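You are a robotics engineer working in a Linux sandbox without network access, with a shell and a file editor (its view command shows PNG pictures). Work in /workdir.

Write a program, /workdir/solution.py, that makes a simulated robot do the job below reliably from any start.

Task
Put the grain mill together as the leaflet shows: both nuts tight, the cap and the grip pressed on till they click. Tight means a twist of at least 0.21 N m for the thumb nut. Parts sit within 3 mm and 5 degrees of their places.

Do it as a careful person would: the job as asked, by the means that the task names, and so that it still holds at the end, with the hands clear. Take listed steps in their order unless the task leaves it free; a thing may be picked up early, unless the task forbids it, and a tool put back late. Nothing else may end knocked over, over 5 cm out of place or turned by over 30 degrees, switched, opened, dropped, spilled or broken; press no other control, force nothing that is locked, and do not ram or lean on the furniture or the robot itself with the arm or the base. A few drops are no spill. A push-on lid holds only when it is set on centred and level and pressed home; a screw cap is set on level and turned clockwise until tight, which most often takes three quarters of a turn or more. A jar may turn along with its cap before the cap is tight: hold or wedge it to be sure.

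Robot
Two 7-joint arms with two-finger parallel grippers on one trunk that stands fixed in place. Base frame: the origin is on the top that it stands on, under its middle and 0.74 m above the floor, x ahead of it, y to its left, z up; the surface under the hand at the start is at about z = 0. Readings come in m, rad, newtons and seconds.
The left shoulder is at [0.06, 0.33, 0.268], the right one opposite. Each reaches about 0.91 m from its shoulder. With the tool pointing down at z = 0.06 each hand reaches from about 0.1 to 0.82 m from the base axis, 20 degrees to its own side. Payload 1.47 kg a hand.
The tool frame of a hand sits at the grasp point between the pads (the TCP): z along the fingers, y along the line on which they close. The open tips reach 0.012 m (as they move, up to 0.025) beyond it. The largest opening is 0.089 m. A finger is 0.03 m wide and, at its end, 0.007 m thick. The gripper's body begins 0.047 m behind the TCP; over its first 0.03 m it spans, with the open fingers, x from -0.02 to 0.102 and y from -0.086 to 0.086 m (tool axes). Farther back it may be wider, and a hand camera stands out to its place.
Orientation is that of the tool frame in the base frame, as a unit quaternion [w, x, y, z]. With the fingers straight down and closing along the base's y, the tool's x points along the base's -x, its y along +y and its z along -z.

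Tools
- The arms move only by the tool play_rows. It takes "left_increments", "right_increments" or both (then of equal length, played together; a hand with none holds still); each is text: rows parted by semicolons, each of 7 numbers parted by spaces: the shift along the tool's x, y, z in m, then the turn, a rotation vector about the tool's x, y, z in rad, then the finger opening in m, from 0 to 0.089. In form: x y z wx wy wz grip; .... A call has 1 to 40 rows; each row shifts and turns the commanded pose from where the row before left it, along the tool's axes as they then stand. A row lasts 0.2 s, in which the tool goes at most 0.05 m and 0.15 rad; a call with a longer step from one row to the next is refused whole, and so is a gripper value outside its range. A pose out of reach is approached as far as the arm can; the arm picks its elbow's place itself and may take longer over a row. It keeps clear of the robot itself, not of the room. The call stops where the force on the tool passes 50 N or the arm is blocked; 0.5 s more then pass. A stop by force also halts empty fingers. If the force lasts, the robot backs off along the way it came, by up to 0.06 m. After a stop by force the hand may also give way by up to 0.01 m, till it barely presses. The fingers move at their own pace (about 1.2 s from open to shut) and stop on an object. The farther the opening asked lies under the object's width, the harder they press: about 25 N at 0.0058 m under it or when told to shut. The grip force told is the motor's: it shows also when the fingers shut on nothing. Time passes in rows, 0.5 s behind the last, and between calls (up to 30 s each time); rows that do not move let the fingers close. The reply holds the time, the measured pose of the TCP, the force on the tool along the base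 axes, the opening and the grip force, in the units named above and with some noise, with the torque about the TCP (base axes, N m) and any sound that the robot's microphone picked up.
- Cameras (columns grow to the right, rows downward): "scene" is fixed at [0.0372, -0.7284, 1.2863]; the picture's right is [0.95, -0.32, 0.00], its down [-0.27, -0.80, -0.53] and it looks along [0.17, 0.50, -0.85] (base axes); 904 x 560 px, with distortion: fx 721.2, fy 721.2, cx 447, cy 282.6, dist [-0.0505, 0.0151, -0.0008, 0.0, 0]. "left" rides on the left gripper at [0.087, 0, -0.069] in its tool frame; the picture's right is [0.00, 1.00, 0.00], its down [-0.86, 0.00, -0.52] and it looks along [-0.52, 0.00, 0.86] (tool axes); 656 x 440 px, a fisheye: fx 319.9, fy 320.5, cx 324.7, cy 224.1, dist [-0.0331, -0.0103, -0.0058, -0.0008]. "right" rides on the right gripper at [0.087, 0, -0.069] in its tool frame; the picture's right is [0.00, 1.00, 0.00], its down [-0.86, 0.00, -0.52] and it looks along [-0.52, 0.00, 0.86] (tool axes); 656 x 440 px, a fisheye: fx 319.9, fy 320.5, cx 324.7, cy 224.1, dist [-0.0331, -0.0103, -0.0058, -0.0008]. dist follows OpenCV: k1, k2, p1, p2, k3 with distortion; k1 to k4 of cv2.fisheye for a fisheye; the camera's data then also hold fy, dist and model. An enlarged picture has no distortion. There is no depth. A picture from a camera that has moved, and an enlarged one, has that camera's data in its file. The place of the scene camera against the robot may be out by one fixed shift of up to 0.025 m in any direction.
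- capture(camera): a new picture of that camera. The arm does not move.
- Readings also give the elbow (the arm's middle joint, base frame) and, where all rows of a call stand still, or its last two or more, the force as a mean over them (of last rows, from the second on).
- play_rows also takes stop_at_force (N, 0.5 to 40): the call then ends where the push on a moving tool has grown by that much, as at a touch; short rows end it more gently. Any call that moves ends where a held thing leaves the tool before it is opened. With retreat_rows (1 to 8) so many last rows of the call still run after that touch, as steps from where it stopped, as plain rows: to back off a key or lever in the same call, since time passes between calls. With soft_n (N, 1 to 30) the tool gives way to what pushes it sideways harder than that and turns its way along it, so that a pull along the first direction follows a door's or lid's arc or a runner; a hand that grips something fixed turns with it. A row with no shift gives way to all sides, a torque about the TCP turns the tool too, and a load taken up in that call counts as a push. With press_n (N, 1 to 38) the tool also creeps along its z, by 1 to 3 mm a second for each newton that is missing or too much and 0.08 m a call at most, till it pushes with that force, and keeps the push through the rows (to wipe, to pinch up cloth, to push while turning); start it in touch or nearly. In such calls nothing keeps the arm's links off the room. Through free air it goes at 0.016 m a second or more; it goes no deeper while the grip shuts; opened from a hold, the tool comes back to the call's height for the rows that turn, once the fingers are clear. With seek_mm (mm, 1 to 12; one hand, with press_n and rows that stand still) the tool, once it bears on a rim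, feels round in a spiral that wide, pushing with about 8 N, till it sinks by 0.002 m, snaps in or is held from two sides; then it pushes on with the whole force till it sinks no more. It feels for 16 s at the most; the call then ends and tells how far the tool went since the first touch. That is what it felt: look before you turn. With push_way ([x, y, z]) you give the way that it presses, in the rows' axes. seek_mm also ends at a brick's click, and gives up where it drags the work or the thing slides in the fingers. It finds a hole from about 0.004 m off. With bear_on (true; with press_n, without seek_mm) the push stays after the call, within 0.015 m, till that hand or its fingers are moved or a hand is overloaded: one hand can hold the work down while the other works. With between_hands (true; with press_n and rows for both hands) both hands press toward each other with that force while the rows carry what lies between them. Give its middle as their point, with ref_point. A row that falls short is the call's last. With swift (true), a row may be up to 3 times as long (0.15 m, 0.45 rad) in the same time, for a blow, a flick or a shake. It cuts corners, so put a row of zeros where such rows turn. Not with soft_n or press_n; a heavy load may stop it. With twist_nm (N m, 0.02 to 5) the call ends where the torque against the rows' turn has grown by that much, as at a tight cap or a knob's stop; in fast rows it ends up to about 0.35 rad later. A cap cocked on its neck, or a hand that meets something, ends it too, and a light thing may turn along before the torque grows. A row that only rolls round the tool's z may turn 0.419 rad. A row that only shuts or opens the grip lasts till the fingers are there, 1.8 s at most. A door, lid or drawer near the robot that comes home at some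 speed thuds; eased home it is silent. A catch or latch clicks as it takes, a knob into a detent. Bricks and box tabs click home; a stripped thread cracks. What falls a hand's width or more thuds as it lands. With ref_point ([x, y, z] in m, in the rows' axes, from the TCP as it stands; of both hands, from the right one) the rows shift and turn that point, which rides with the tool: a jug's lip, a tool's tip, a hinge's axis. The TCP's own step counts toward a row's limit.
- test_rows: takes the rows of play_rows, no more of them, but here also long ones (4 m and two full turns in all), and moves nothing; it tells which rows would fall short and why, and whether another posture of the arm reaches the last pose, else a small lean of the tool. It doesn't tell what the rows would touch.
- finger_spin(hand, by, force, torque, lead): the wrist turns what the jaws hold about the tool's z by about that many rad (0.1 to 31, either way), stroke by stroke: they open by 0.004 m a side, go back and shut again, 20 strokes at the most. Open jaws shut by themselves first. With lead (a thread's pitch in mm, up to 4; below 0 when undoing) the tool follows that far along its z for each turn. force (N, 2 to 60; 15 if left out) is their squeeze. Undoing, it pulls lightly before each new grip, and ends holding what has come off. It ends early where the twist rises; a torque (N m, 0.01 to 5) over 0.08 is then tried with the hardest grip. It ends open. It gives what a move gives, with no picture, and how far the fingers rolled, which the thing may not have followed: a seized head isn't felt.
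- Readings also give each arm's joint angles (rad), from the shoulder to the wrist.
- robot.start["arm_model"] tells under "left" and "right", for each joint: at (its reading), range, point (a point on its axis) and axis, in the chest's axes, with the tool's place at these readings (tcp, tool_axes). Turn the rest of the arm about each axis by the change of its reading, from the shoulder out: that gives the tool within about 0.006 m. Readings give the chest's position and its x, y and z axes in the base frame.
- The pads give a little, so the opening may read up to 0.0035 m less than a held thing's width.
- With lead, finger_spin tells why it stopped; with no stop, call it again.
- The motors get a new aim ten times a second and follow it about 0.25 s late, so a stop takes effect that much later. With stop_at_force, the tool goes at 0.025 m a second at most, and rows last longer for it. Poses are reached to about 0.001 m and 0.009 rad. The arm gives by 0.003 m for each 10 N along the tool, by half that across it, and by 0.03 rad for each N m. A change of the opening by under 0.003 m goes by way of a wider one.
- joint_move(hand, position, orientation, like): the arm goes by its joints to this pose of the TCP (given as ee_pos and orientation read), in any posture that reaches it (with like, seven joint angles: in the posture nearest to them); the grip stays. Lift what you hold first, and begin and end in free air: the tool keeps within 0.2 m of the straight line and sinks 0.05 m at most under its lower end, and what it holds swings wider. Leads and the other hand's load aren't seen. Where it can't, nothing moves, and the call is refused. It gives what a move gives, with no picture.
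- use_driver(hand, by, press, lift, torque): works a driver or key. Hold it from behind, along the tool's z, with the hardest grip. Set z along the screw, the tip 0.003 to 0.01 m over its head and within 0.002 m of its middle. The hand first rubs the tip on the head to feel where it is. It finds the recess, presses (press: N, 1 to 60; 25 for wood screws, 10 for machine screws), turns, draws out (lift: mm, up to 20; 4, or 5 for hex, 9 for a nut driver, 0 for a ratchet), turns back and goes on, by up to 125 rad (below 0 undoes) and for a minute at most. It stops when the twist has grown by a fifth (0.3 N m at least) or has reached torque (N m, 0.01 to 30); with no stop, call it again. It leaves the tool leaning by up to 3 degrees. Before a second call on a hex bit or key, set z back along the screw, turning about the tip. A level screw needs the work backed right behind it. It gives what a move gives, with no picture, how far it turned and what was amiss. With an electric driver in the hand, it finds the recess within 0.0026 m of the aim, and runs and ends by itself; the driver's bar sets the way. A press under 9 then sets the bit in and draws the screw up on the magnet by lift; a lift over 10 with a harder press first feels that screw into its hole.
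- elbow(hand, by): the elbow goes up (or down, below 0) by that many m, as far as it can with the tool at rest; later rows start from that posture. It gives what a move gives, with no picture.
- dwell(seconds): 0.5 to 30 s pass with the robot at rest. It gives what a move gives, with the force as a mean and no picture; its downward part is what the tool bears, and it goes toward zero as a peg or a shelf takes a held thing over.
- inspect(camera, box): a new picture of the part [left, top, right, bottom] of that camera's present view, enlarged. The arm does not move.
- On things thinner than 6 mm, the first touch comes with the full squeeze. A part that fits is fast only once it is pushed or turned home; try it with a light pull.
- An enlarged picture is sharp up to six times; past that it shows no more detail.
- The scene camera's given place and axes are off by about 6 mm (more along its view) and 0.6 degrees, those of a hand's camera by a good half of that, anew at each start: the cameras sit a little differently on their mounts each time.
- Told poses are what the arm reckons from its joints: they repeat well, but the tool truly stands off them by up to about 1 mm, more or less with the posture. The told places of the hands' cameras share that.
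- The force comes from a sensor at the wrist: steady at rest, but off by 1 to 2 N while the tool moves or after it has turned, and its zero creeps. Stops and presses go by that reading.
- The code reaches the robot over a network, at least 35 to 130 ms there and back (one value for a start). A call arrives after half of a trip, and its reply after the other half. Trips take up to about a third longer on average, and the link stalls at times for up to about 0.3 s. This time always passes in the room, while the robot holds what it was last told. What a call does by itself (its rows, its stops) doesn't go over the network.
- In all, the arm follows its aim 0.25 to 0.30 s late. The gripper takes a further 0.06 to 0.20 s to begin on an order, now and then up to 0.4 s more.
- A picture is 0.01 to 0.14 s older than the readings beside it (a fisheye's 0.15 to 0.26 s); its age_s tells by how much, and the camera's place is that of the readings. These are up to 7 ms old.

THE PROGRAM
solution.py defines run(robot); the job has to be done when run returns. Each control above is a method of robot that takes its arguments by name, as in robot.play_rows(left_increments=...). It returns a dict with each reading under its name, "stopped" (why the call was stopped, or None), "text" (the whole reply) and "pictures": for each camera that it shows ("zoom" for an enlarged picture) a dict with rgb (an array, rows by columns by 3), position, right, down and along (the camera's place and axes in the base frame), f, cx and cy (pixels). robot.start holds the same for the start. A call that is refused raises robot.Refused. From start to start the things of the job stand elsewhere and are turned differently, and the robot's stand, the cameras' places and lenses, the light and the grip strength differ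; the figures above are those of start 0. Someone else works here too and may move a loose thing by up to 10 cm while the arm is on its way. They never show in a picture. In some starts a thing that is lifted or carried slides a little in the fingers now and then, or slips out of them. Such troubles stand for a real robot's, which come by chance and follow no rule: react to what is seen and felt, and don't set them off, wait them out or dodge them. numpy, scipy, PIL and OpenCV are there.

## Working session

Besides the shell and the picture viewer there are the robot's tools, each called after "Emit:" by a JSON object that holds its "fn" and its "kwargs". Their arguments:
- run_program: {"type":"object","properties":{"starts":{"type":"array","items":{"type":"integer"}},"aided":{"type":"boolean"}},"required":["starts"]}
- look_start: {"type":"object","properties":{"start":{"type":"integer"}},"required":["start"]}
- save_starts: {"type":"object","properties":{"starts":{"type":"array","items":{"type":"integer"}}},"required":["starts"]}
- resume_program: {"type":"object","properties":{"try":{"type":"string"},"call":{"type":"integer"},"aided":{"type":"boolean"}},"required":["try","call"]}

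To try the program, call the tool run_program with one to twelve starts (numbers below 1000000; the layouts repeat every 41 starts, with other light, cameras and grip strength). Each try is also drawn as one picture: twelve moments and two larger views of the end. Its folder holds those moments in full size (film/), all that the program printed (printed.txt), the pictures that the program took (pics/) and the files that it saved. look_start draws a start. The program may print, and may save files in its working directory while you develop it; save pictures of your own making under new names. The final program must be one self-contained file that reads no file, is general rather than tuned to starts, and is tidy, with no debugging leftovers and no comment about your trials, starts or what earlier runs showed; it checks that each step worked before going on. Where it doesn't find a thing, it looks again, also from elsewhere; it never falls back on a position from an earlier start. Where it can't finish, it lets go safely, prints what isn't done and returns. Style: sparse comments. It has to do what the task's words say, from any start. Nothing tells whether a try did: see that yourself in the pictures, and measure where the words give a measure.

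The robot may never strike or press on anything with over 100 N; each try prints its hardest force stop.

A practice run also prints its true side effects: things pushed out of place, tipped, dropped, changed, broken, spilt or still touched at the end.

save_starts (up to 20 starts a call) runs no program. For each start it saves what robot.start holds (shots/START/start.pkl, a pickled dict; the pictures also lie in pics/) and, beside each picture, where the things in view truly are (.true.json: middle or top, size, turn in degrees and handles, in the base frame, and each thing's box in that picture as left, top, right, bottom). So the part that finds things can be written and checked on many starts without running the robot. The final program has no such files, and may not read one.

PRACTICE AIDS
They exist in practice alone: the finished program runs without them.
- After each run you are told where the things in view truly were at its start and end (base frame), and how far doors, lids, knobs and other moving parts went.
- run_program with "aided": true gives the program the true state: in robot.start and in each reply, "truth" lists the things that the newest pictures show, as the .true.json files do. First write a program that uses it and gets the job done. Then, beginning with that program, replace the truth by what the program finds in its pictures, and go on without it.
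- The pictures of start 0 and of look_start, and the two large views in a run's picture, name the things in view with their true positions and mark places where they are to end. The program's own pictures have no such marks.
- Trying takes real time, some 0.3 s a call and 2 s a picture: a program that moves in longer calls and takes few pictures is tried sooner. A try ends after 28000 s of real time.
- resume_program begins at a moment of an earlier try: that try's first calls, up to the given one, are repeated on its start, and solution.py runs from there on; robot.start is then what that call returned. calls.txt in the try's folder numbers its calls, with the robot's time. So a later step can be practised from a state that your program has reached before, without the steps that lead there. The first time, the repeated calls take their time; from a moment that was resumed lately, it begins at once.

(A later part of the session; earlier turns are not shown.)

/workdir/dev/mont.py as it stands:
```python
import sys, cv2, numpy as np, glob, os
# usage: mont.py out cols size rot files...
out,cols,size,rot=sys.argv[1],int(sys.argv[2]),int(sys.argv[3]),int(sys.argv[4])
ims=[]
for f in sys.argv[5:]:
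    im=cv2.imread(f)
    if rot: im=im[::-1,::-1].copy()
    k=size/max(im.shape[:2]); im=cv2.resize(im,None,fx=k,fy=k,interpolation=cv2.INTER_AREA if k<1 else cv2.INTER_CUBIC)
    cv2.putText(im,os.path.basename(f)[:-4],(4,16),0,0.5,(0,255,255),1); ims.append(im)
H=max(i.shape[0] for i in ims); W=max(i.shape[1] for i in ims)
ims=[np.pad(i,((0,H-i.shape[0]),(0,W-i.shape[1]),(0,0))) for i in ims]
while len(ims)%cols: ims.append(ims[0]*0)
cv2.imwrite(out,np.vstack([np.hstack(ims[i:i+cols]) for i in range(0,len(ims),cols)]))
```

```bash
mkdir -p /workdir/src; cd /workdir; cat > src/a_math.py <<'E'
"""Puts the grain mill together. Lengths are in mm, angles in degrees, poses are 4 x 4 matrices."""
import itertools

import cv2
import numpy as np
from scipy.spatial import ConvexHull
from scipy.spatial.transform import Rotation

norm = np.linalg.norm
inv = np.linalg.inv


class Trouble(Exception):
    """A step did not work."""


def shift(x=0.0, y=0.0, z=0.0):
    T = np.eye(4)
    T[:3, 3] = x, y, z
    return T


def turn(x=0.0, y=0.0, z=0.0):
    T = np.eye(4)
    T[:3, :3] = cv2.Rodrigues(np.radians([x, y, z]))[0]
    return T


def twist(v):
    return shift(*v[:3]) @ turn(*v[3:])


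def rotvec(T):
    return Rotation.from_matrix(T[:3, :3]).as_rotvec(degrees=True)


def apply(T, points):
    return np.asarray(points, float) @ T[:3, :3].T + T[:3, 3]


def heading(T):
    return np.degrees(np.arctan2(T[1, 0], T[0, 0]))


def lean(T):
    return np.degrees(np.arccos(np.clip(T[2, 2], -1, 1)))


def wrap(angle, period=360.0):
    return (angle + period / 2) % period - period / 2


def unit(v):
    return v / np.maximum(norm(v, axis=-1, keepdims=True), 1e-12)


E
cat > src/b_shape.py <<'E'
# ---------------------------------------------------------------- shapes

def ring(r, z, x=0.0, y=0.0, n=16):
    a = (np.arange(n) + 0.5) * 2 * np.pi / n
    return np.c_[x + r * np.cos(a), y + r * np.sin(a), np.full(n, z)]


def corners(xs, ys, zs):
    return np.array(list(itertools.product(xs, ys, zs)), float)


class Shape:
    """The edges by which a thing is seen, and the convex solids that it fills."""

    def __init__(self):
        self.points, self.tangents = np.zeros((0, 3)), np.zeros((0, 3))
        self.flanks = np.zeros((0, 5))
        self.solids, self.hull = [], np.zeros((0, 3))

    def edge(self, points, tangents):
        self.points = np.vstack([self.points, points])
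        self.tangents = np.vstack([self.tangents, unit(np.broadcast_to(tangents, points.shape))])
        return self

    def line(self, a, b, n=8):
        a, b = np.array(a, float), np.array(b, float)
        return self.edge(a + np.linspace(0.12, 0.88, n)[:, None] * (b - a), b - a)

    def circle(self, r, z, x=0.0, y=0.0, n=32):
        return self.edge(ring(r, z, x, y, n), np.cross([0, 0, 1], ring(1, 0, n=n)))

    def frame(self, xs, ys, z, n=8):
        for x, y in zip(xs, ys):
            self.line((x, ys[0], z), (x, ys[1], z), n).line((xs[0], y, z), (xs[1], y, z), n)
        return self

    def solid(self, points):
        self.solids.append(np.unique(ConvexHull(points).equations.round(5), axis=0))
        self.hull = np.vstack([self.hull, points])
        return self

    def box(self, xs, ys, zs, n=0):
        for x, y in itertools.product(xs, ys):
            self.line((x, y, zs[0]), (x, y, zs[1]), n)
        return self.solid(corners(xs, ys, zs))

    def drum(self, r, z0, z1, x=0.0, y=0.0, n=6, top=None):
        top = r if top is None else top
        rows = [(x, y, z0 + k * (z1 - z0), r + k * (top - r), (top - r) / (z1 - z0))
                for k in np.linspace(0.1, 0.9, n)]
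        self.flanks = np.vstack([self.flanks, *rows])
        return self.solid(np.vstack([ring(r, z0, x, y), ring(top, z1, x, y)]))

    def outline(self, eye):
        """Edge points and tangents, with the round flanks' outlines as seen from eye."""
        x, y, z, r, slope = self.flanks.T
        far = np.hypot(eye[0] - x, eye[1] - y)
        cosine = (r + slope * (eye[2] - z)) / np.maximum(far, 1e-6)
        seen = abs(cosine) < 0.9
        points, tangents = [self.points], [self.tangents]
        for side in (1, -1):
            a = np.arctan2(eye[1] - y, eye[0] - x) + side * np.arccos(cosine.clip(-1, 1))
            points.append(np.c_[x + r * np.cos(a), y + r * np.sin(a), z])
            tangents.append(unit(np.c_[slope * np.cos(a), slope * np.sin(a), np.ones(len(a))]))
        return np.vstack(points), np.vstack(tangents), np.r_[np.ones(len(self.points), bool), seen, seen]

    def hides(self, eye, points, slack=0.25):
        hidden = np.zeros(len(points), bool)
        for planes in self.solids:
            start = points @ planes[:, :3].T + planes[:, 3] + slack
            rate = (eye - points) @ planes[:, :3].T
            at = -start / np.where(abs(rate) < 1e-9, 1e-9, rate)
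            hidden |= np.where(rate < 0, at, 0).max(1) < np.where(rate >= 0, at, 1).min(1)
        return hidden

    def distance(self, points):
        return np.min([(points @ p[:, :3].T + p[:, 3]).max(1) for p in self.solids], axis=0)


E
cat > dev/measure.py <<'E'
# offline joint fit of dimensions, poses and camera mounts
import pickle, sys, json, os
exec(open('/workdir/src/a_math.py').read()); exec(open('/workdir/src/b_shape.py').read())
np.set_printoptions(precision=2,suppress=True,linewidth=200)
MOUNT=np.eye(4); MOUNT[:3,:3]=np.array([[0,1,0],[-0.856,0,-0.517],[-0.517,0,0.856]]).T; MOUNT[:3,3]=86.8,0,-69.2
def load(path):
    d=pickle.load(open(path+'.pkl','rb')); d['rgb']=cv2.imread(path+'.png')[:,:,::-1]; d['name']=os.path.basename(path)
    if 'T' not in d:
        T=np.eye(4); T[:3,:3]=d['R']; T[:3,3]=d['p']*1000; d['T']=T
    d['img']=cv2.GaussianBlur(np.log(d['rgb'].astype('f4')+25),(0,0),0.8)
    return d
def proj(v,C,P,fs=1):
    q=apply(inv(C),P); return q[:,:2]/q[:,2:]*v['f']*fs+[v['cx'],v['cy']]
def peaks(v,uv,nn,R):
    s=np.arange(-R-2,R+3); t=np.c_[-nn[:,1],nn[:,0]]
    prof=0
    for k in(-3,-1.5,0,1.5,3):
        g=(uv[:,None]+s[None,:,None]*nn[:,None]+k*t[:,None]).astype('f4'); prof=prof+cv2.remap(v['img'],g,None,cv2.INTER_LINEAR,borderMode=cv2.BORDER_REPLICATE)/5
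    G=norm(prof[:,2:]-prof[:,:-2],axis=2)/2; a,b,c=G[:,:-2],G[:,1:-1],G[:,2:]
    pk=(b>=a)&(b>c); off=s[2:-2]+np.where(pk,0.5*(a-c)/np.minimum(a-2*b+c,-1e-9),0)
    return off,np.where(pk,b*b/(b*b+0.04**2),0)
class NoSolid(Shape):
    def solid(s,p): return s
def bundle(P,free,obs,sig=(12,8,5,4,3,2,2,1.5,1.2,1.2),prior={},draw=None,verbose=True):
    # obs: (view, mountkey, shapefn(P,S), posefn(P))
    def geo(P,o,S):
        v,mk,sf,pf=o[:4]
        C=v['T']@twist([P.get(v['name']+k,0) for k in 'xyzabc'])@MOUNT@twist([P.get(mk+k,0) for k in 'xyzabc']); X=pf(P); sh=sf(P,S())
        eye=apply(inv(X),C[:3,3]); p,t,ok=sh.outline(eye); fs=1+P.get(mk+'f',0)/100
        if S is NoSolid: return proj(v,C,apply(X,p),fs)
        uv=proj(v,C,apply(X,p),fs); d=unit(proj(v,C,apply(X,p+0.1*t),fs)-uv)
        ok=ok&~sh.hides(eye,p)&(uv>4).all(1)&(uv<np.array(v['rgb'].shape[1::-1])-4).all(1)
        return uv,np.c_[d[:,1],-d[:,0]],ok
    for k in free: P.setdefault(k,0.)
    P0=dict(P)
    class Spy(dict):
        def __getitem__(s,k): s.used.add(k); return dict.__getitem__(s,k)
        def get(s,k,d=None): s.used.add(k); return dict.get(s,k,d)
    for sg in sig:
        A=[];B=[];info=[]
        for o in obs:
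            sp=Spy(P); sp.used=set(); uv,nn,ok=geo(sp,o,Shape)
            off,st=peaks(o[0],uv[ok],nn[ok],int(2.5*sg)+1)
            w=st*np.exp(-0.5*(off/sg)**2); j=w.argmax(1); i=np.arange(len(j)); e=off[i,j]; w=w[i,j]
            J=np.zeros((ok.sum(),len(free)))
            for c,k in enumerate(free):
                if k in sp.used:
                    Q=dict(P); Q[k]+=0.01; J[:,c]=((geo(Q,o,NoSolid)-uv)*nn).sum(1)[ok]/0.01
            A.append(J*np.sqrt(w)[:,None]); B.append(e*np.sqrt(w)); info.append((o[0],uv[ok],w,e))
        pr=np.array([1/prior.get(k,30) for k in free])*2
        A.append(np.diag(pr)); B.append(pr*np.array([P0[k]-P[k] for k in free]))
        A.append(np.eye(len(free))*0.3*sg); B.append(np.zeros(len(free)))
        d=np.linalg.lstsq(np.vstack(A),np.concatenate(B),rcond=None)[0]
        for k,x in zip(free,d): P[k]+=x
    if verbose:
        print(' '.join(f'{k}={P[k]:.2f}' for k in free))
        print(' | '.join(f"{v['name']} w{w.mean():.2f} rms{np.sqrt((w*e*e).sum()/w.sum()):.2f}" for v,uv,w,e in info))
    if draw:
        ims={}
        for v,uv,w,e in info:
            im=ims.setdefault(v['name'],v['rgb'][:,:,::-1].copy())
            for p,x in zip(uv,w): cv2.circle(im,tuple(np.round(p*16).astype(int)),20,(0,255,0) if x>0.25 else (255,0,255),-1,cv2.LINE_AA,4)
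        ims=list(ims.values()); 
        while len(ims)>3 and len(ims)%3: ims.append(ims[0]*0)
        cv2.imwrite(draw,np.vstack([np.hstack(ims[i:i+3]) for i in range(0,len(ims),3)]))
    return P
def pose(n): return lambda P: shift(P[n+'x'],P[n+'y'],P.get(n+'z',0))@turn(z=P.get(n+'c',0))@turn(y=P.get(n+'b',0))@turn(x=P.get(n+'a',0))
def pm(a): return (-a,a)
E
cat > tmp/m1.py <<'E'
exec(open('/workdir/dev/measure.py').read())
L=lambda n: load('/workdir/runs/004_start0/s_'+n)
def base(P,S):
    H=P['H']
    S.frame(pm(P['D']),pm(P['W']),H,20).box(pm(P['D']),pm(P['W']),(0,H)).circle(P['hole'],H)
    S.box((-P['lip'],0),pm(P['W']),(0,P['lipz'])).line((-P['lip'],-P['W'],P['lipz']),(-P['lip'],P['W'],P['lipz']),12)
    for s in(1,-1):
        S.line((-P['lip'],s*P['W'],P['lipz']),(-P['D'],s*P['W'],P['lipz']))
        S.drum(P['rr'],H,P['rz']-1,0,s*P['ry'],n=14).circle(P['rt'],P['rz'],0,s*P['ry'],16).circle(P['dr'],H,-P['dx'],s*P['dy'],12)
        S.line((-P['D'],s*P['sw'],P['lipz']),(-P['D'],s*P['sw'],P['sh']))
    S.line((-P['D'],-P['sw'],P['sh']),(-P['D'],P['sw'],P['sh']))
    return S
P=dict(Bx=332,By=32,H=60,D=65,W=95,hole=8.5,lip=108,lipz=10,rr=4,ry=72,rz=188,rt=3.2,dr=3.5,dx=24,dy=22,sw=43,sh=50)
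V=[L(f'baseL{i}') for i in range(5)]
obs=[(v,'L',base,pose('B')) for v in V]
bundle(P,['Bx','By','H','Lx','Ly'],obs,sig=(12,8,6,4))
bundle(P,list(P)+['Lz','La','Lb','Lc','Bc'],obs,sig=(5,4,3,3,2,2,1.5,1.2,1,1,1),draw='tmp/a.png')
json.dump(P,open('tmp/P.json','w'))
bundle(P,list(P)+['Lf'],obs,sig=(1,1,1,1))
E
time python3 tmp/m1.py
```

```text
Bx=333.00 By=33.20 H=60.55 Lx=2.36 Ly=0.66
s_baseL0 w0.21 rms3.43 | s_baseL1 w0.24 rms2.24 | s_baseL2 w0.23 rms2.93 | s_baseL3 w0.34 rms2.63 | s_baseL4 w0.41 rms2.53
Bx=331.69 By=34.87 H=61.75 D=63.97 W=94.39 hole=5.32 lip=107.61 lipz=5.31 rr=3.61 ry=70.88 rz=189.79 rt=3.34 dr=4.02 dx=21.76 dy=19.56 sw=39.62 sh=49.49 Lx=-0.91 Ly=-5.63 Lz=2.13 La=-1.17 Lb=0.74 Lc=-0.13 Bc=0.10
s_baseL0 w0.20 rms0.71 | s_baseL1 w0.18 rms0.60 | s_baseL2 w0.20 rms0.51 | s_baseL3 w0.25 rms0.62 | s_baseL4 w0.30 rms0.64
Bx=331.60 By=35.00 H=62.03 D=62.99 W=93.04 hole=5.15 lip=106.51 lipz=6.69 rr=3.62 ry=70.18 rz=188.98 rt=3.34 dr=3.99 dx=21.39 dy=19.32 sw=39.33 sh=49.72 Lx=-0.92 Ly=-5.44 Lz=1.03 La=-1.14 Lb=0.74 Lc=-0.16 Bc=0.13 Lf=1.67
s_baseL0 w0.20 rms0.70 | s_baseL1 w0.18 rms0.61 | s_baseL2 w0.20 rms0.50 | s_baseL3 w0.26 rms0.62 | s_baseL4 w0.31 rms0.60
real	0m5.790s
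user	0m7.184s
sys	0m0.163s
```

View /workdir/tmp/a.png

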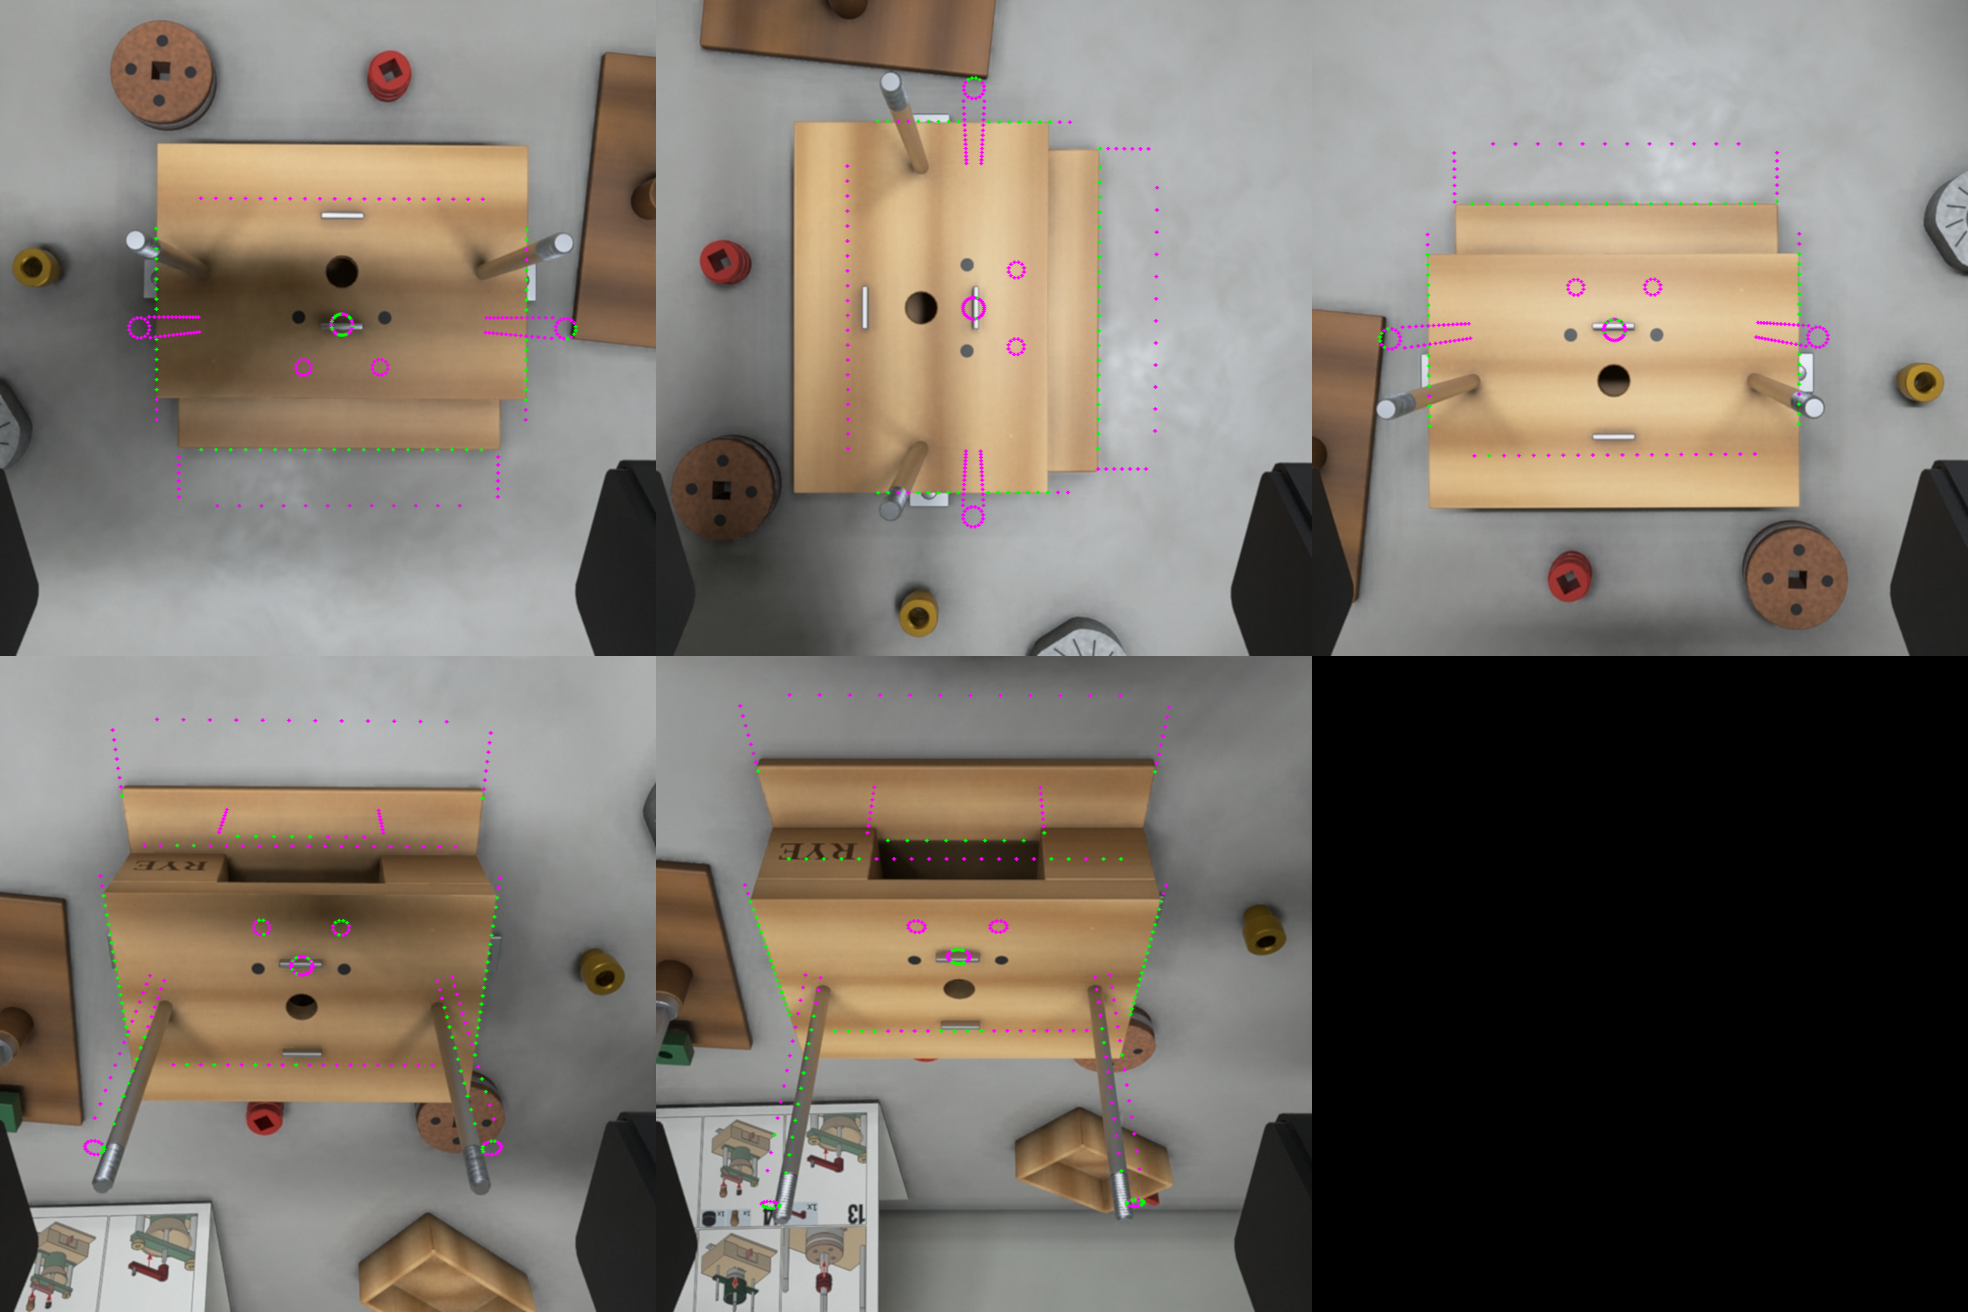

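```bash
cd /workdir; sed -i 's/Bx=332/Bx=361/; s/sw=43/sw=46/' tmp/m1.py; python3 tmp/m1.py; python3 -c "
import cv2; im=cv2.imread('tmp/a.png'); cv2.imwrite('tmp/a.png',im[756:1250,:1312])"
```

```text
Bx=358.37 By=34.67 H=61.24 Lx=4.10 Ly=2.16
s_baseL0 w0.78 rms1.44 | s_baseL1 w0.79 rms1.17 | s_baseL2 w0.80 rms1.30 | s_baseL3 w0.73 rms1.99 | s_baseL4 w0.81 rms1.56
Bx=359.26 By=34.42 H=60.59 D=67.12 W=98.11 hole=8.29 lip=104.31 lipz=0.12 rr=3.94 ry=74.54 rz=190.34 rt=3.06 dr=3.18 dx=24.25 dy=22.77 sw=43.45 sh=46.45 Lx=2.81 Ly=1.03 Lz=-10.40 La=-0.20 Lb=0.22 Lc=-0.16 Bc=0.03
s_baseL0 w0.73 rms0.52 | s_baseL1 w0.73 rms0.51 | s_baseL2 w0.82 rms0.35 | s_baseL3 w0.71 rms0.55 | s_baseL4 w0.77 rms0.46
Bx=359.80 By=34.22 H=60.28 D=68.40 W=99.97 hole=8.45 lip=106.27 lipz=-1.38 rr=4.01 ry=75.93 rz=192.41 rt=3.11 dr=3.23 dx=24.70 dy=23.20 sw=44.27 sh=45.87 Lx=2.86 Ly=1.04 Lz=-16.59 La=-0.20 Lb=0.22 Lc=-0.17 Bc=0.03 Lf=-0.18
s_baseL0 w0.73 rms0.51 | s_baseL1 w0.73 rms0.51 | s_baseL2 w0.82 rms0.36 | s_baseL3 w0.71 rms0.55 | s_baseL4 w0.79 rms0.44
```

View /workdir/tmp/a.png

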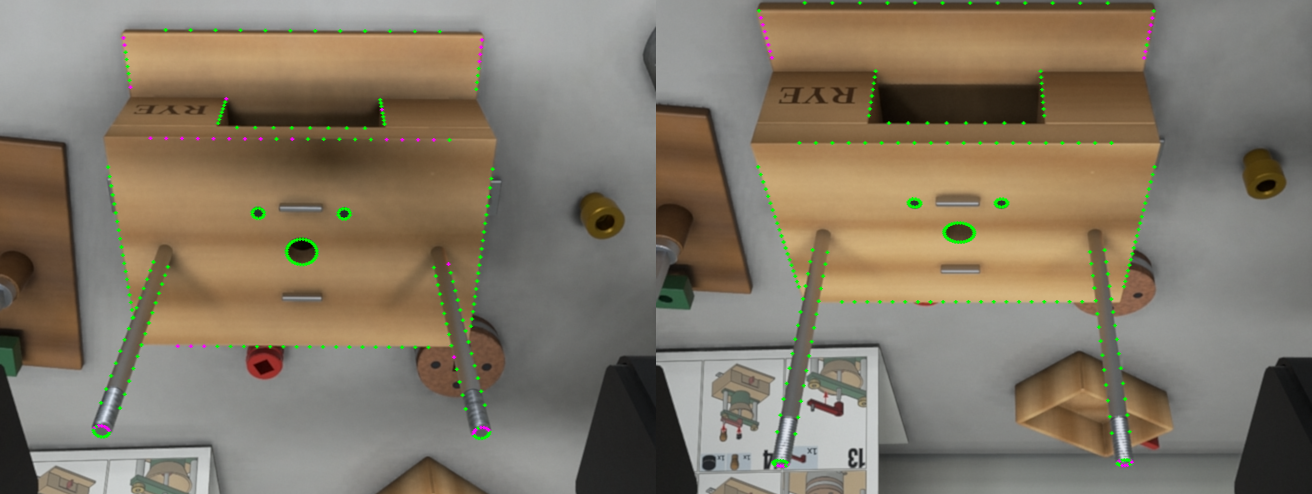

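```bash
cd /workdir; cat > src/e_kin.py <<'E'
# ---------------------------------------------------------------- kinematics

DOWN = np.diag([-1.0, 1.0, -1.0, 1.0])


def hand_at(point, yaw=0.0, tilt=0.0):
    """Fingers down, the camera toward the robot at yaw 0; tilt leans the hand to the camera's side."""
    return shift(*point) @ turn(z=yaw) @ DOWN @ turn(y=-tilt)


class Chain:
    """An arm's joints. All methods work on batches."""

    def __init__(self, start, side):
        model = start['arm_model'][side]
        chest = shift(*np.multiply(start['chest position'], 1000))
        self.at = np.array(model['at'])
        self.low, self.high = np.array(model['range']).T
        self.axes = unit(np.array(model['axis']))
        self.points = apply(chest, np.multiply(model['point'], 1000))
        self.tool = chest @ shift(*np.multiply(model['tcp'], 1000))
        self.tool[:3, :3] = np.transpose(model['tool_axes'])
        self.skews = np.array([np.cross(np.eye(3), a) for a in self.axes])
        self.shoulder = self.points[0]

    def links(self, q):
        d = (np.atleast_2d(q) - self.at)[:, :, None, None]
        steps = np.tile(np.eye(4), (len(d), 7, 1, 1))
        steps[..., :3, :3] += np.sin(d) * self.skews + (1 - np.cos(d)) * (self.skews @ self.skews)
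        steps[..., :3, 3] = self.points - (steps[..., :3, :3] @ self.points[:, :, None])[..., 0]
        for i in range(1, 7):
            steps[:, i] = steps[:, i - 1] @ steps[:, i]
        return steps

    def forward(self, q):
        """The tool's pose, and each joint's point and axis."""
        links = self.links(q)
        points = (links[..., :3, :3] @ self.points[:, :, None])[..., 0] + links[..., :3, 3]
        return links[:, 6] @ self.tool, points, (links[..., :3, :3] @ self.axes[:, :, None])[..., 0]

    def solve(self, poses, q, rounds=25, keep_swivel=True):
        """Joint angles near q for the poses, and how far (rad) they are from a limit; -1 if out of reach."""
        q = np.array(q, float)
        for _ in range(rounds):
            tool, points, axes = self.forward(q)
            spin = Rotation.from_matrix(poses[:, :3, :3] @ tool[:, :3, :3].transpose(0, 2, 1)).as_rotvec()
            error = np.c_[(poses[:, :3, 3] - tool[:, :3, 3]) / 300, spin]
            J = np.concatenate([np.cross(axes, tool[:, None, :3, 3] - points) / 300, axes], 2)
            J[:, 2] *= not keep_swivel
            step = (J @ np.linalg.solve(J.transpose(0, 2, 1) @ J + 1e-3 * np.eye(6), error[..., None]))[..., 0]
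            q += step / np.maximum(1, abs(step).max(1, keepdims=True) / 0.4)
            q[:, 3] = q[:, 3].clip(0.5, 3.4)
        q[:, ::2] = wrap(q[:, ::2], 2 * np.pi)
        room = np.minimum(np.minimum(q - self.low, self.high - q).min(1), q[:, 3] - 0.6)
        return q, np.where(abs(error).max(1) < 2e-3, room, -1)

    def postures(self, poses, swivel):
        """Elbow-up solutions with the third joint set to swivel."""
        sign = np.sign(self.axes[0, 2])
        wrist = poses[:, :3, 3] - 247 * poses[:, :3, 2] - self.shoulder
        bearing = np.arctan2(wrist[:, 1], wrist[:, 0])
        q = np.tile([0, -0.1, 0, 2.1, 0, 1.1, 0], (len(poses), 1))
        q[:, 0], q[:, 2] = sign * bearing - swivel, swivel
        q[:, 6] = sign * (bearing - np.arctan2(poses[:, 1, 1], poses[:, 0, 1]) - np.pi / 2)
        return self.solve(poses, q)


E
cat > dev/lib1.py <<'E'
import pickle, time
np.set_printoptions(precision=2,suppress=True,linewidth=200)
MOUNT=np.eye(4); MOUNT[:3,:3]=np.array([[0,1,0],[-0.856,0,-0.517],[-0.517,0,0.856]]).T; MOUNT[:3,3]=86.8,0,-69.2
class Arm:
    def __init__(s,robot,side):
        s.robot=robot; s.side=side; s.take(robot.start); s.grip=89; s.chain=Chain(robot.start,side)
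    def take(s,r):
        s.r=r; k=s.side; q=r[k+'_orientation']
        s.T=shift(*np.multiply(r[k+'_ee_pos'],1000)); s.T[:3,:3]=Rotation.from_quat([*q[1:],q[0]]).as_matrix()
        s.width=r[k+'_grip_width']*1000; s.F=np.array(r[k+'_contact_force']); s.q=np.array(r[k+'_joint angles'])
        return r
    def play(s,rows,**kw):
        r=s.take(s.robot.play_rows(**{s.side+'_increments':';'.join(' '.join('%.6f'%v for v in row) for row in rows)},**kw))
        if r['stopped']: print('STOP',r['stopped'])
        return r
    def line(s,T,step=40,**kw):
        D=inv(s.T)@T; w=rotvec(D); n=int(max(1,np.ceil(norm(D[:3,3])/step),np.ceil(norm(w)/8)))
        return s.play([[*(turn(*(w*i/n))[:3,:3].T@D[:3,3]/n/1000),*np.radians(w/n),s.grip/1000] for i in range(n)],**kw)
    def err(s,T): return s.T[:3,3]-T[:3,3],rotvec(s.T@inv(T))
    def hold(s,grip=None,n=1,**kw):
        if grip is not None: s.grip=grip
        return s.play([[0]*6+[s.grip/1000]]*n,**kw)
    def fly(s,T):
        sw=np.array([0,.3,-.3,.6,-.6,1,-1]); q,room=s.chain.postures(np.array([T]*7),sw)
        i=np.argmax(np.minimum(room,0.25)-0.1*abs(sw))
        if room[i]<0.02: print('no posture',T[:3,3]); return False
        Q=Rotation.from_matrix(T[:3,:3]).as_quat(); c=s.r['clock']; t=time.time()
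        try: r=s.take(s.robot.joint_move(hand=s.side,position=list(T[:3,3]/1000),orientation=[Q[3],*Q[:3]],like=list(q[i])))
        except s.robot.Refused as e: print('refused',T[:3,3],q[i],e); return False
        print('fly',s.side,T[:3,3],s.q,'dq %.2f'%abs(s.q-q[i]).max(),*s.err(T),'%.1f %.1f'%(r['clock']-c,time.time()-t),r['stopped'] or '')
        return True
    def zoom(s,name,target,radius):
        v=apply(inv(s.T@MOUNT),target)
        th=np.arctan2(np.hypot(*v[:2]),v[2]); k=[-0.0331,-0.0103,-0.0058,-0.0008]
        td=th*(1+sum(k[i]*th**(2*i+2) for i in range(4)))
        uv=np.array([324.7,224.1])+320*td*v[:2]/max(1e-9,np.hypot(*v[:2])); h=320*radius/norm(v)
        r=s.robot.inspect(camera=s.side,box=[int(max(0,uv[0]-h)),int(max(0,uv[1]-h)),int(min(656,uv[0]+h)),int(min(440,uv[1]+h))])
        s.keep(name,r['pictures']['zoom'])
    def wide(s,name): s.keep(name,s.robot.capture(camera=s.side)['pictures'][s.side])
    def keep(s,name,pic):
        pic=dict(pic); cv2.imwrite(f's_{name}.png',pic.pop('rgb')[:,:,::-1])
        pic.update(T=s.T,q=s.q,side=s.side,width=s.width,reply={k:v for k,v in s.r.items() if k not in('pictures','truth')}); pickle.dump(pic,open(f's_{name}.pkl','wb'))
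def aim(target,yaw,tilt,dist,off=(0,0)):
    T=hand_at((0,0,0),yaw,tilt); return shift(*(np.array(target)-apply(T@MOUNT,[*off,dist])))@T
def truth(robot,name,i=0): return np.array([t for t in robot.start['truth'] if t['name']==name][i]['centre'])*1000
E
cat src/a_math.py src/e_kin.py dev/lib1.py - > solution.py <<'E'
def run(robot):
    L=Arm(robot,'left'); R=Arm(robot,'right'); B=np.array([359,34.4,60])
    for A,O,sg in((L,R,1),(R,L,-1)):
        n=A.side[0].upper()
        O.fly(hand_at((330,-sg*330,330),-sg*-90))
        for i,(yaw,tilt,dist,off) in enumerate([(0,0,300,(0,0)),(0,0,420,(0,0)),(0,0,330,(80,-40)),(0,0,330,(-80,-100)),(90*sg,0,300,(0,-30)),(180,0,300,(0,-30)),(-90*sg,0,300,(0,-30)),(180,-31,280,(0,-30)),(0,-31,280,(0,-30)),(0,30,260,(0,-30))]):
            if A.fly(aim(B+[0,0,50],yaw,tilt,dist,off)): A.zoom(f'b{n}{i}',B+[0,0,50],115)
        T=hand_at((300,sg*150,280),0); A.fly(T)
        for d in ((0,0,0),(0,0,0),(.3,0,0),(.3,.3,0),(0,0,.3),(0,0,-20),(0,0,-20),(5,5,0),(5,5,0)):
            A.line(shift(*d)@T); print(d,*A.err(shift(*d)@T),A.F)
        A.fly(hand_at((450,200,330),0,10))
        for g in (89,60,30,0):
            A.hold(g); print('grip',g,A.width,A.r[A.side+'_gripper_force']); A.zoom(f'f{n}{g}',apply(A.T,[5,0,3]),max(25,g/2+12))
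        A.hold(89)
    R.fly(hand_at((400,-100,330),0)); G=np.array([400,-100,390.])
    L.fly(aim(G,-90,58.9,400))
    L.zoom('gside',G,130)
    R.fly(hand_at((400,-100,330),-90))
    for g in (89,60,30,0):
        R.hold(g); L.hold(); L.zoom(f'gfront{g}',G-[0,0,20],100)
    R.fly(hand_at((330,-330,330),-90))
    for i,(yaw,tilt) in enumerate([(180,20),(-135,20)]):
        if L.fly(aim((0,0,80),yaw,tilt,400)): L.zoom(f'pole{i}',(0,0,80),160); L.wide(f'polew{i}')
E
```

```text
(no output)
```

Emit:
{"fn": "run_program", "kwargs": {"starts": [0], "aided": true}}

```text
start 0: the program ran to its end; ended at 129 s after 105 calls; force stops 0; side effects: none; picture: runs/005_start0/film.png
truly, at the start (base frame, m): meal drawer middle [0.659, 0.154, 0.019], turned 140.0 degrees; bearing bush middle [0.362, 0.209, 0.012], turned 72.0 degrees; bed stone middle [0.269, 0.247, 0.009], turned -148.0 degrees; spindle middle [0.405, -0.146, 0.09], turned -96.0 degrees; runner stone middle [0.475, 0.138, 0.01], turned 87.0 degrees; feed worm middle [0.475, 0.007, 0.011], turned -63.0 degrees; stone case middle [0.279, 0.468, 0.027], turned -35.0 degrees; grain hopper middle [0.547, 0.46, 0.023], turned 159.0 degrees; bridge bar middle [0.455, -0.237, 0.026], turned -96.0 degrees; pillar middle [0.396, -0.23, 0.053], turned -96.0 degrees; pillar middle [0.388, -0.305, 0.053], turned -96.0 degrees; crank middle [0.203, -0.235, 0.015], turned -20.0 degrees; thumb nut middle [0.077, -0.045, 0.008], turned -91.0 degrees; thumb nut middle [0.103, -0.24, 0.008], turned 94.0 degrees; spindle cap middle [0.388, -0.424, 0.008], turned 113.0 degrees; crank grip middle [0.531, -0.23, 0.025], turned 146.0 degrees
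truly, at the end (base frame, m): meal drawer middle [0.659, 0.154, 0.019], turned 140.0 degrees; bearing bush middle [0.362, 0.209, 0.012], turned 72.0 degrees; bed stone middle [0.269, 0.247, 0.009], turned -148.0 degrees; spindle middle [0.405, -0.146, 0.09], turned -96.0 degrees; runner stone middle [0.475, 0.138, 0.01], turned 87.0 degrees; feed worm middle [0.475, 0.007, 0.011], turned -63.0 degrees; stone case middle [0.279, 0.468, 0.027], turned -35.0 degrees; grain hopper middle [0.547, 0.46, 0.023], turned 159.0 degrees; bridge bar middle [0.455, -0.237, 0.026], turned -96.0 degrees; pillar middle [0.396, -0.23, 0.053], turned -96.0 degrees; pillar middle [0.388, -0.305, 0.053], turned -96.0 degrees; crank middle [0.203, -0.235, 0.015], turned -20.0 degrees; thumb nut middle [0.077, -0.045, 0.008], turned -91.0 degrees; thumb nut middle [0.103, -0.24, 0.008], turned 94.0 degrees; spindle cap middle [0.388, -0.424, 0.008], turned 113.0 degrees; crank grip middle [0.531, -0.23, 0.025], turned 146.0 degrees
] [-0.11  0.11  0.  ] 2.0 1.9 
fly right [359.    77.02 313.11] [ 1.    0.09 -0.07  1.69  0.01  1.36 -0.64] dq 0.07 [-0.4  -0.02 -0.01] [-0.    0.16 -0.32] 2.8 3.0 
fly right [401.62  34.4  313.11] [ 0.95  0.07 -0.14  1.72  0.01  1.36  0.81] dq 0.14 [-0.22 -0.2   0.19] [ 0.23  0.11 -0.11] 2.6 2.8 
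fly right [359.    -8.22 313.11] [ 0.9  -0.14 -0.07  1.95 -0.01  1.33  2.4 ] dq 0.08 [-0.5   0.02  0.09] [0.24 0.08 0.  ] 2.9 2.7 
fly right [290.88  34.4  286.05] [ 1.18 -0.31  0.05  2.3  -0.58  1.04  1.5 ] dq 0.06 [-0.48 -0.1   0.45] [-0.11  0.15 -0.03] 2.0 2.2 
fly right [427.12  34.4  286.05] [ 0.59  0.54  0.05  1.15  0.3   1.89 -2.47] dq 0.05 [-0.42  0.3  -0.45] [-0.14  0.1  -0.08] 5.5 6.6 
fly right [255.56  34.4  245.28] [ 1.28 -0.31  0.03  2.4  -0.61  0.99 -1.51] dq 0.03 [-0.56 -0.6  -0.48] [ 0.08 -0.27  0.14] 2.5 2.6 
fly right [ 300. -150.  280.] [ 0.66 -0.62 -0.01  2.44 -0.01  1.32 -2.49] dq 0.01 [-0.6 -0.3  0.3] [0.   0.   0.23] 2.1 2.0 
(0, 0, 0) [ 0.8  0.7 -0.6] [-0.11  0.   -0.34] [0.  0.  0.2]
(0, 0, 0) [-0.7  0.   0.5] [-0.11  0.    0.11] [0.  0.2 0.4]
(0.3, 0, 0) [ 0.1 -0.2 -0.6] [-0.11  0.    0.11] [-0.3  0.1  0.4]
(0.3, 0.3, 0) [ 0.4 -0.5  0.5] [ 0.46 -0.23  0.11] [-0.3  0.   0.3]
(0, 0, 0.3) [-0.5  0.1  0.3] [-0.11  0.   -0.46] [-0.2  0.1  0.4]
(0, 0, -20) [ 0.   0.4 -0.3] [-0.11  0.    0.11] [ 0.  -0.1  0.1]
(0, 0, -20) [-0.1  0.3 -0.1] [-0.11  0.    0.11] [-0.1  0.1  0.2]
(5, 5, 0) [ 0.4 -0.9  0. ] [0.11 0.46 0.11] [-0.1  0.   0.1]
(5, 5, 0) [0.  0.3 0.2] [ 0.   -0.23  0.11] [0.1 0.2 0.3]
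fly right [450. 200. 330.] [ 0.97  0.67  0.04  0.83 -0.17  1.55 -2.15] dq 0.04 [-0.1  0.6 -0.2] [-0.25  0.02  0.21] 2.6 2.8 
grip 89 88.9 0.0
grip 60 60.1 0.0
grip 30 29.9 0.1
grip 0 0.0 20.9
fly right [ 400. -100.  330.] [ 0.63 -0.23 -0.03  1.99 -0.01  1.38 -2.54] dq 0.04 [ 0.4 -0.3  0.2] [ 0.   -0.11 -0.11] 2.3 3.1 
fly left [400.   195.92 428.36] [-0.23 -0.44 -0.01  2.18  0.98  1.68  1.3 ] dq 0.02 [-0.1   0.18  0.14] [ 0.04 -0.07  0.04] 53.0 2.9 
fly right [ 400. -100.  330.] [ 0.55 -0.23  0.04  1.99  0.01  1.38 -0.99] dq 0.05 [ 0.1  0.1 -0.2] [-0.08  0.08  0.16] 4.8 2.5 
fly right [ 330. -330.  330.] [-0.01 -0.72  0.01  2.36  0.    1.5  -1.58] dq 0.01 [-0.4 -0.3 -0.1] [0.   0.   0.16] 2.7 1.6 
fly left [206.2   -0.   295.68] [ 0.93 -0.25  0.03  2.1   0.29  1.5   0.9 ] dq 0.04 [0.2  0.2  0.32] [ 0.09  0.04 -0.13] 4.0 2.8 
fly left [145.81 145.81 295.68] [ 0.69 -1.06  0.01  2.65  0.35  1.58  1.48] dq 0.01 [-0.21  0.29 -0.08] [-0.18 -0.01  0.03] 2.1 2.4
```

```bash
cd /workdir; head -27 runs/005_start0/printed.txt; cd runs/005_start0;  python3 ../../dev/mont.py ../../tmp/a.png 4 400 0 s_fL89.png s_fL30.png s_fR60.png s_fR0.png s_gside.png s_gfront89.png s_pole0.png s_pole1.png
```

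```text
fly right [ 330. -330.  330.] [ 0.01 -0.72 -0.01  2.36 -0.    1.5   1.57] dq 0.01 [ 0.  -0.2  0.3] [ 0.08 -0.08  0.  ] 5.3 4.8 
fly left [290.7  34.4 297.6] [ 0.9  -0.35  0.01  2.19  0.    1.3  -2.24] dq 0.01 [0.9 0.5 0.5] [0. 0. 0.] 7.6 2.4 
fly left [228.66  34.4  400.32] [ 1.04 -0.43  0.01  1.96  0.    1.61 -2.09] dq 0.01 [0.74 0.2  0.38] [-0.11 -0.23  0.  ] 1.3 1.7 
fly left [309.43 -45.6  343.96] [ 1.01 -0.09 -0.03  1.81 -0.    1.42 -2.16] dq 0.03 [0.87 0.6  0.04] [0. 0. 0.] 2.2 2.0 
fly left [360.79 114.4  374.98] [ 0.63 -0.35 -0.01  1.97 -0.    1.52 -2.52] dq 0.01 [ 0.41 -1.4  -0.78] [ 0.    0.   -0.11] 2.3 1.7 
fly left [359.    -8.22 313.11] [ 0.74 -0.09  0.1   1.9   0.01  1.34 -0.73] dq 0.10 [0.5  0.12 0.59] [ 0.08 -0.08 -0.16] 3.8 3.8 
fly left [401.62  34.4  313.11] [ 0.6  -0.09  0.1   1.9   0.02  1.34  0.7 ] dq 0.11 [0.18 0.3  0.19] [-0.23  0.34  0.23] 2.6 3.0 
fly left [359.    77.02 313.11] [ 0.62 -0.3   0.07  2.1   0.02  1.33  2.25] dq 0.08 [0.2  0.58 0.19] [ 0.   -0.32 -0.16] 2.8 2.5 
fly left [290.88  34.4  286.05] [ 1.21 -0.55 -0.03  2.49 -0.6   1.06  1.44] dq 0.04 [-0.48 -0.1  -0.05] [ 0.31 -0.1  -0.27] 2.0 1.9 
fly left [427.12  34.4  286.05] [ 0.46  0.38  0.09  1.39  0.25  1.84 -2.58] dq 0.09 [0.28 0.   0.75] [-0.03 -0.04 -0.11] 5.5 5.0 
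fly left [255.56  34.4  245.28] [ 1.23 -0.55  0.02  2.6  -0.58  1.   -1.59] dq 0.03 [-0.06 -0.2   0.02] [0.   0.09 0.  ] 2.4 2.2 
fly left [300. 150. 280.] [ 0.66 -0.62 -0.01  2.44 -0.01  1.32 -2.49] dq 0.02 [0.4 0.4 0.7] [ 0.    0.   -0.11] 2.0 2.2 
(0, 0, 0) [ 0.1  0.4 -0.5] [ 0.23  0.   -0.11] [-0.1  0.1  0. ]
(0, 0, 0) [ 0.1 -0.4 -0.5] [-0.34  0.23  0.46] [ 0.3 -0.1  0.1]
(0.3, 0, 0) [-0.5 -0.9  0.6] [ 0.11  0.   -0.11] [-0.1 -0.2  0. ]
(0.3, 0.3, 0) [ 0.4  0.9 -0.6] [ 0.11  0.   -0.11] [-0.3  0.1  0.2]
(0, 0, 0.3) [0.1 0.  0.3] [ 0.23  0.   -0.11] [-0.1  0.1 -0.1]
(0, 0, -20) [-0.5 -0.1 -0.3] [-0.46 -0.34 -0.11] [ 0.1 -0.3 -0.1]
(0, 0, -20) [-0.1  0.4  0.1] [0.23 0.   0.46] [-0.1  0.  -0.2]
(5, 5, 0) [-0.2 -0.7  0.1] [ 0.11  0.   -0.11] [-0.1 -0.3  0. ]
(5, 5, 0) [0.5 0.5 0.3] [-0.34  0.23 -0.11] [-0.2  0.  -0.1]
fly left [450. 200. 330.] [ 0.35 -0.36 -0.    2.15 -0.07  1.19 -2.77] dq 0.00 [0.1 0.  0.3] [ 0.01  0.13 -0.11] 1.4 1.4 
grip 89 88.9 0.1
grip 60 60.1 0.1
grip 30 29.9 0.1
grip 0 0.0 20.4
fly left [330. 330. 330.] [ 0.01 -0.72 -0.01  2.36 -0.01  1.5   1.57] dq 0.01 [-0.1 -0.4  0.4] [ 0.08 -0.08 -0.32] 5.7 5.7 
```

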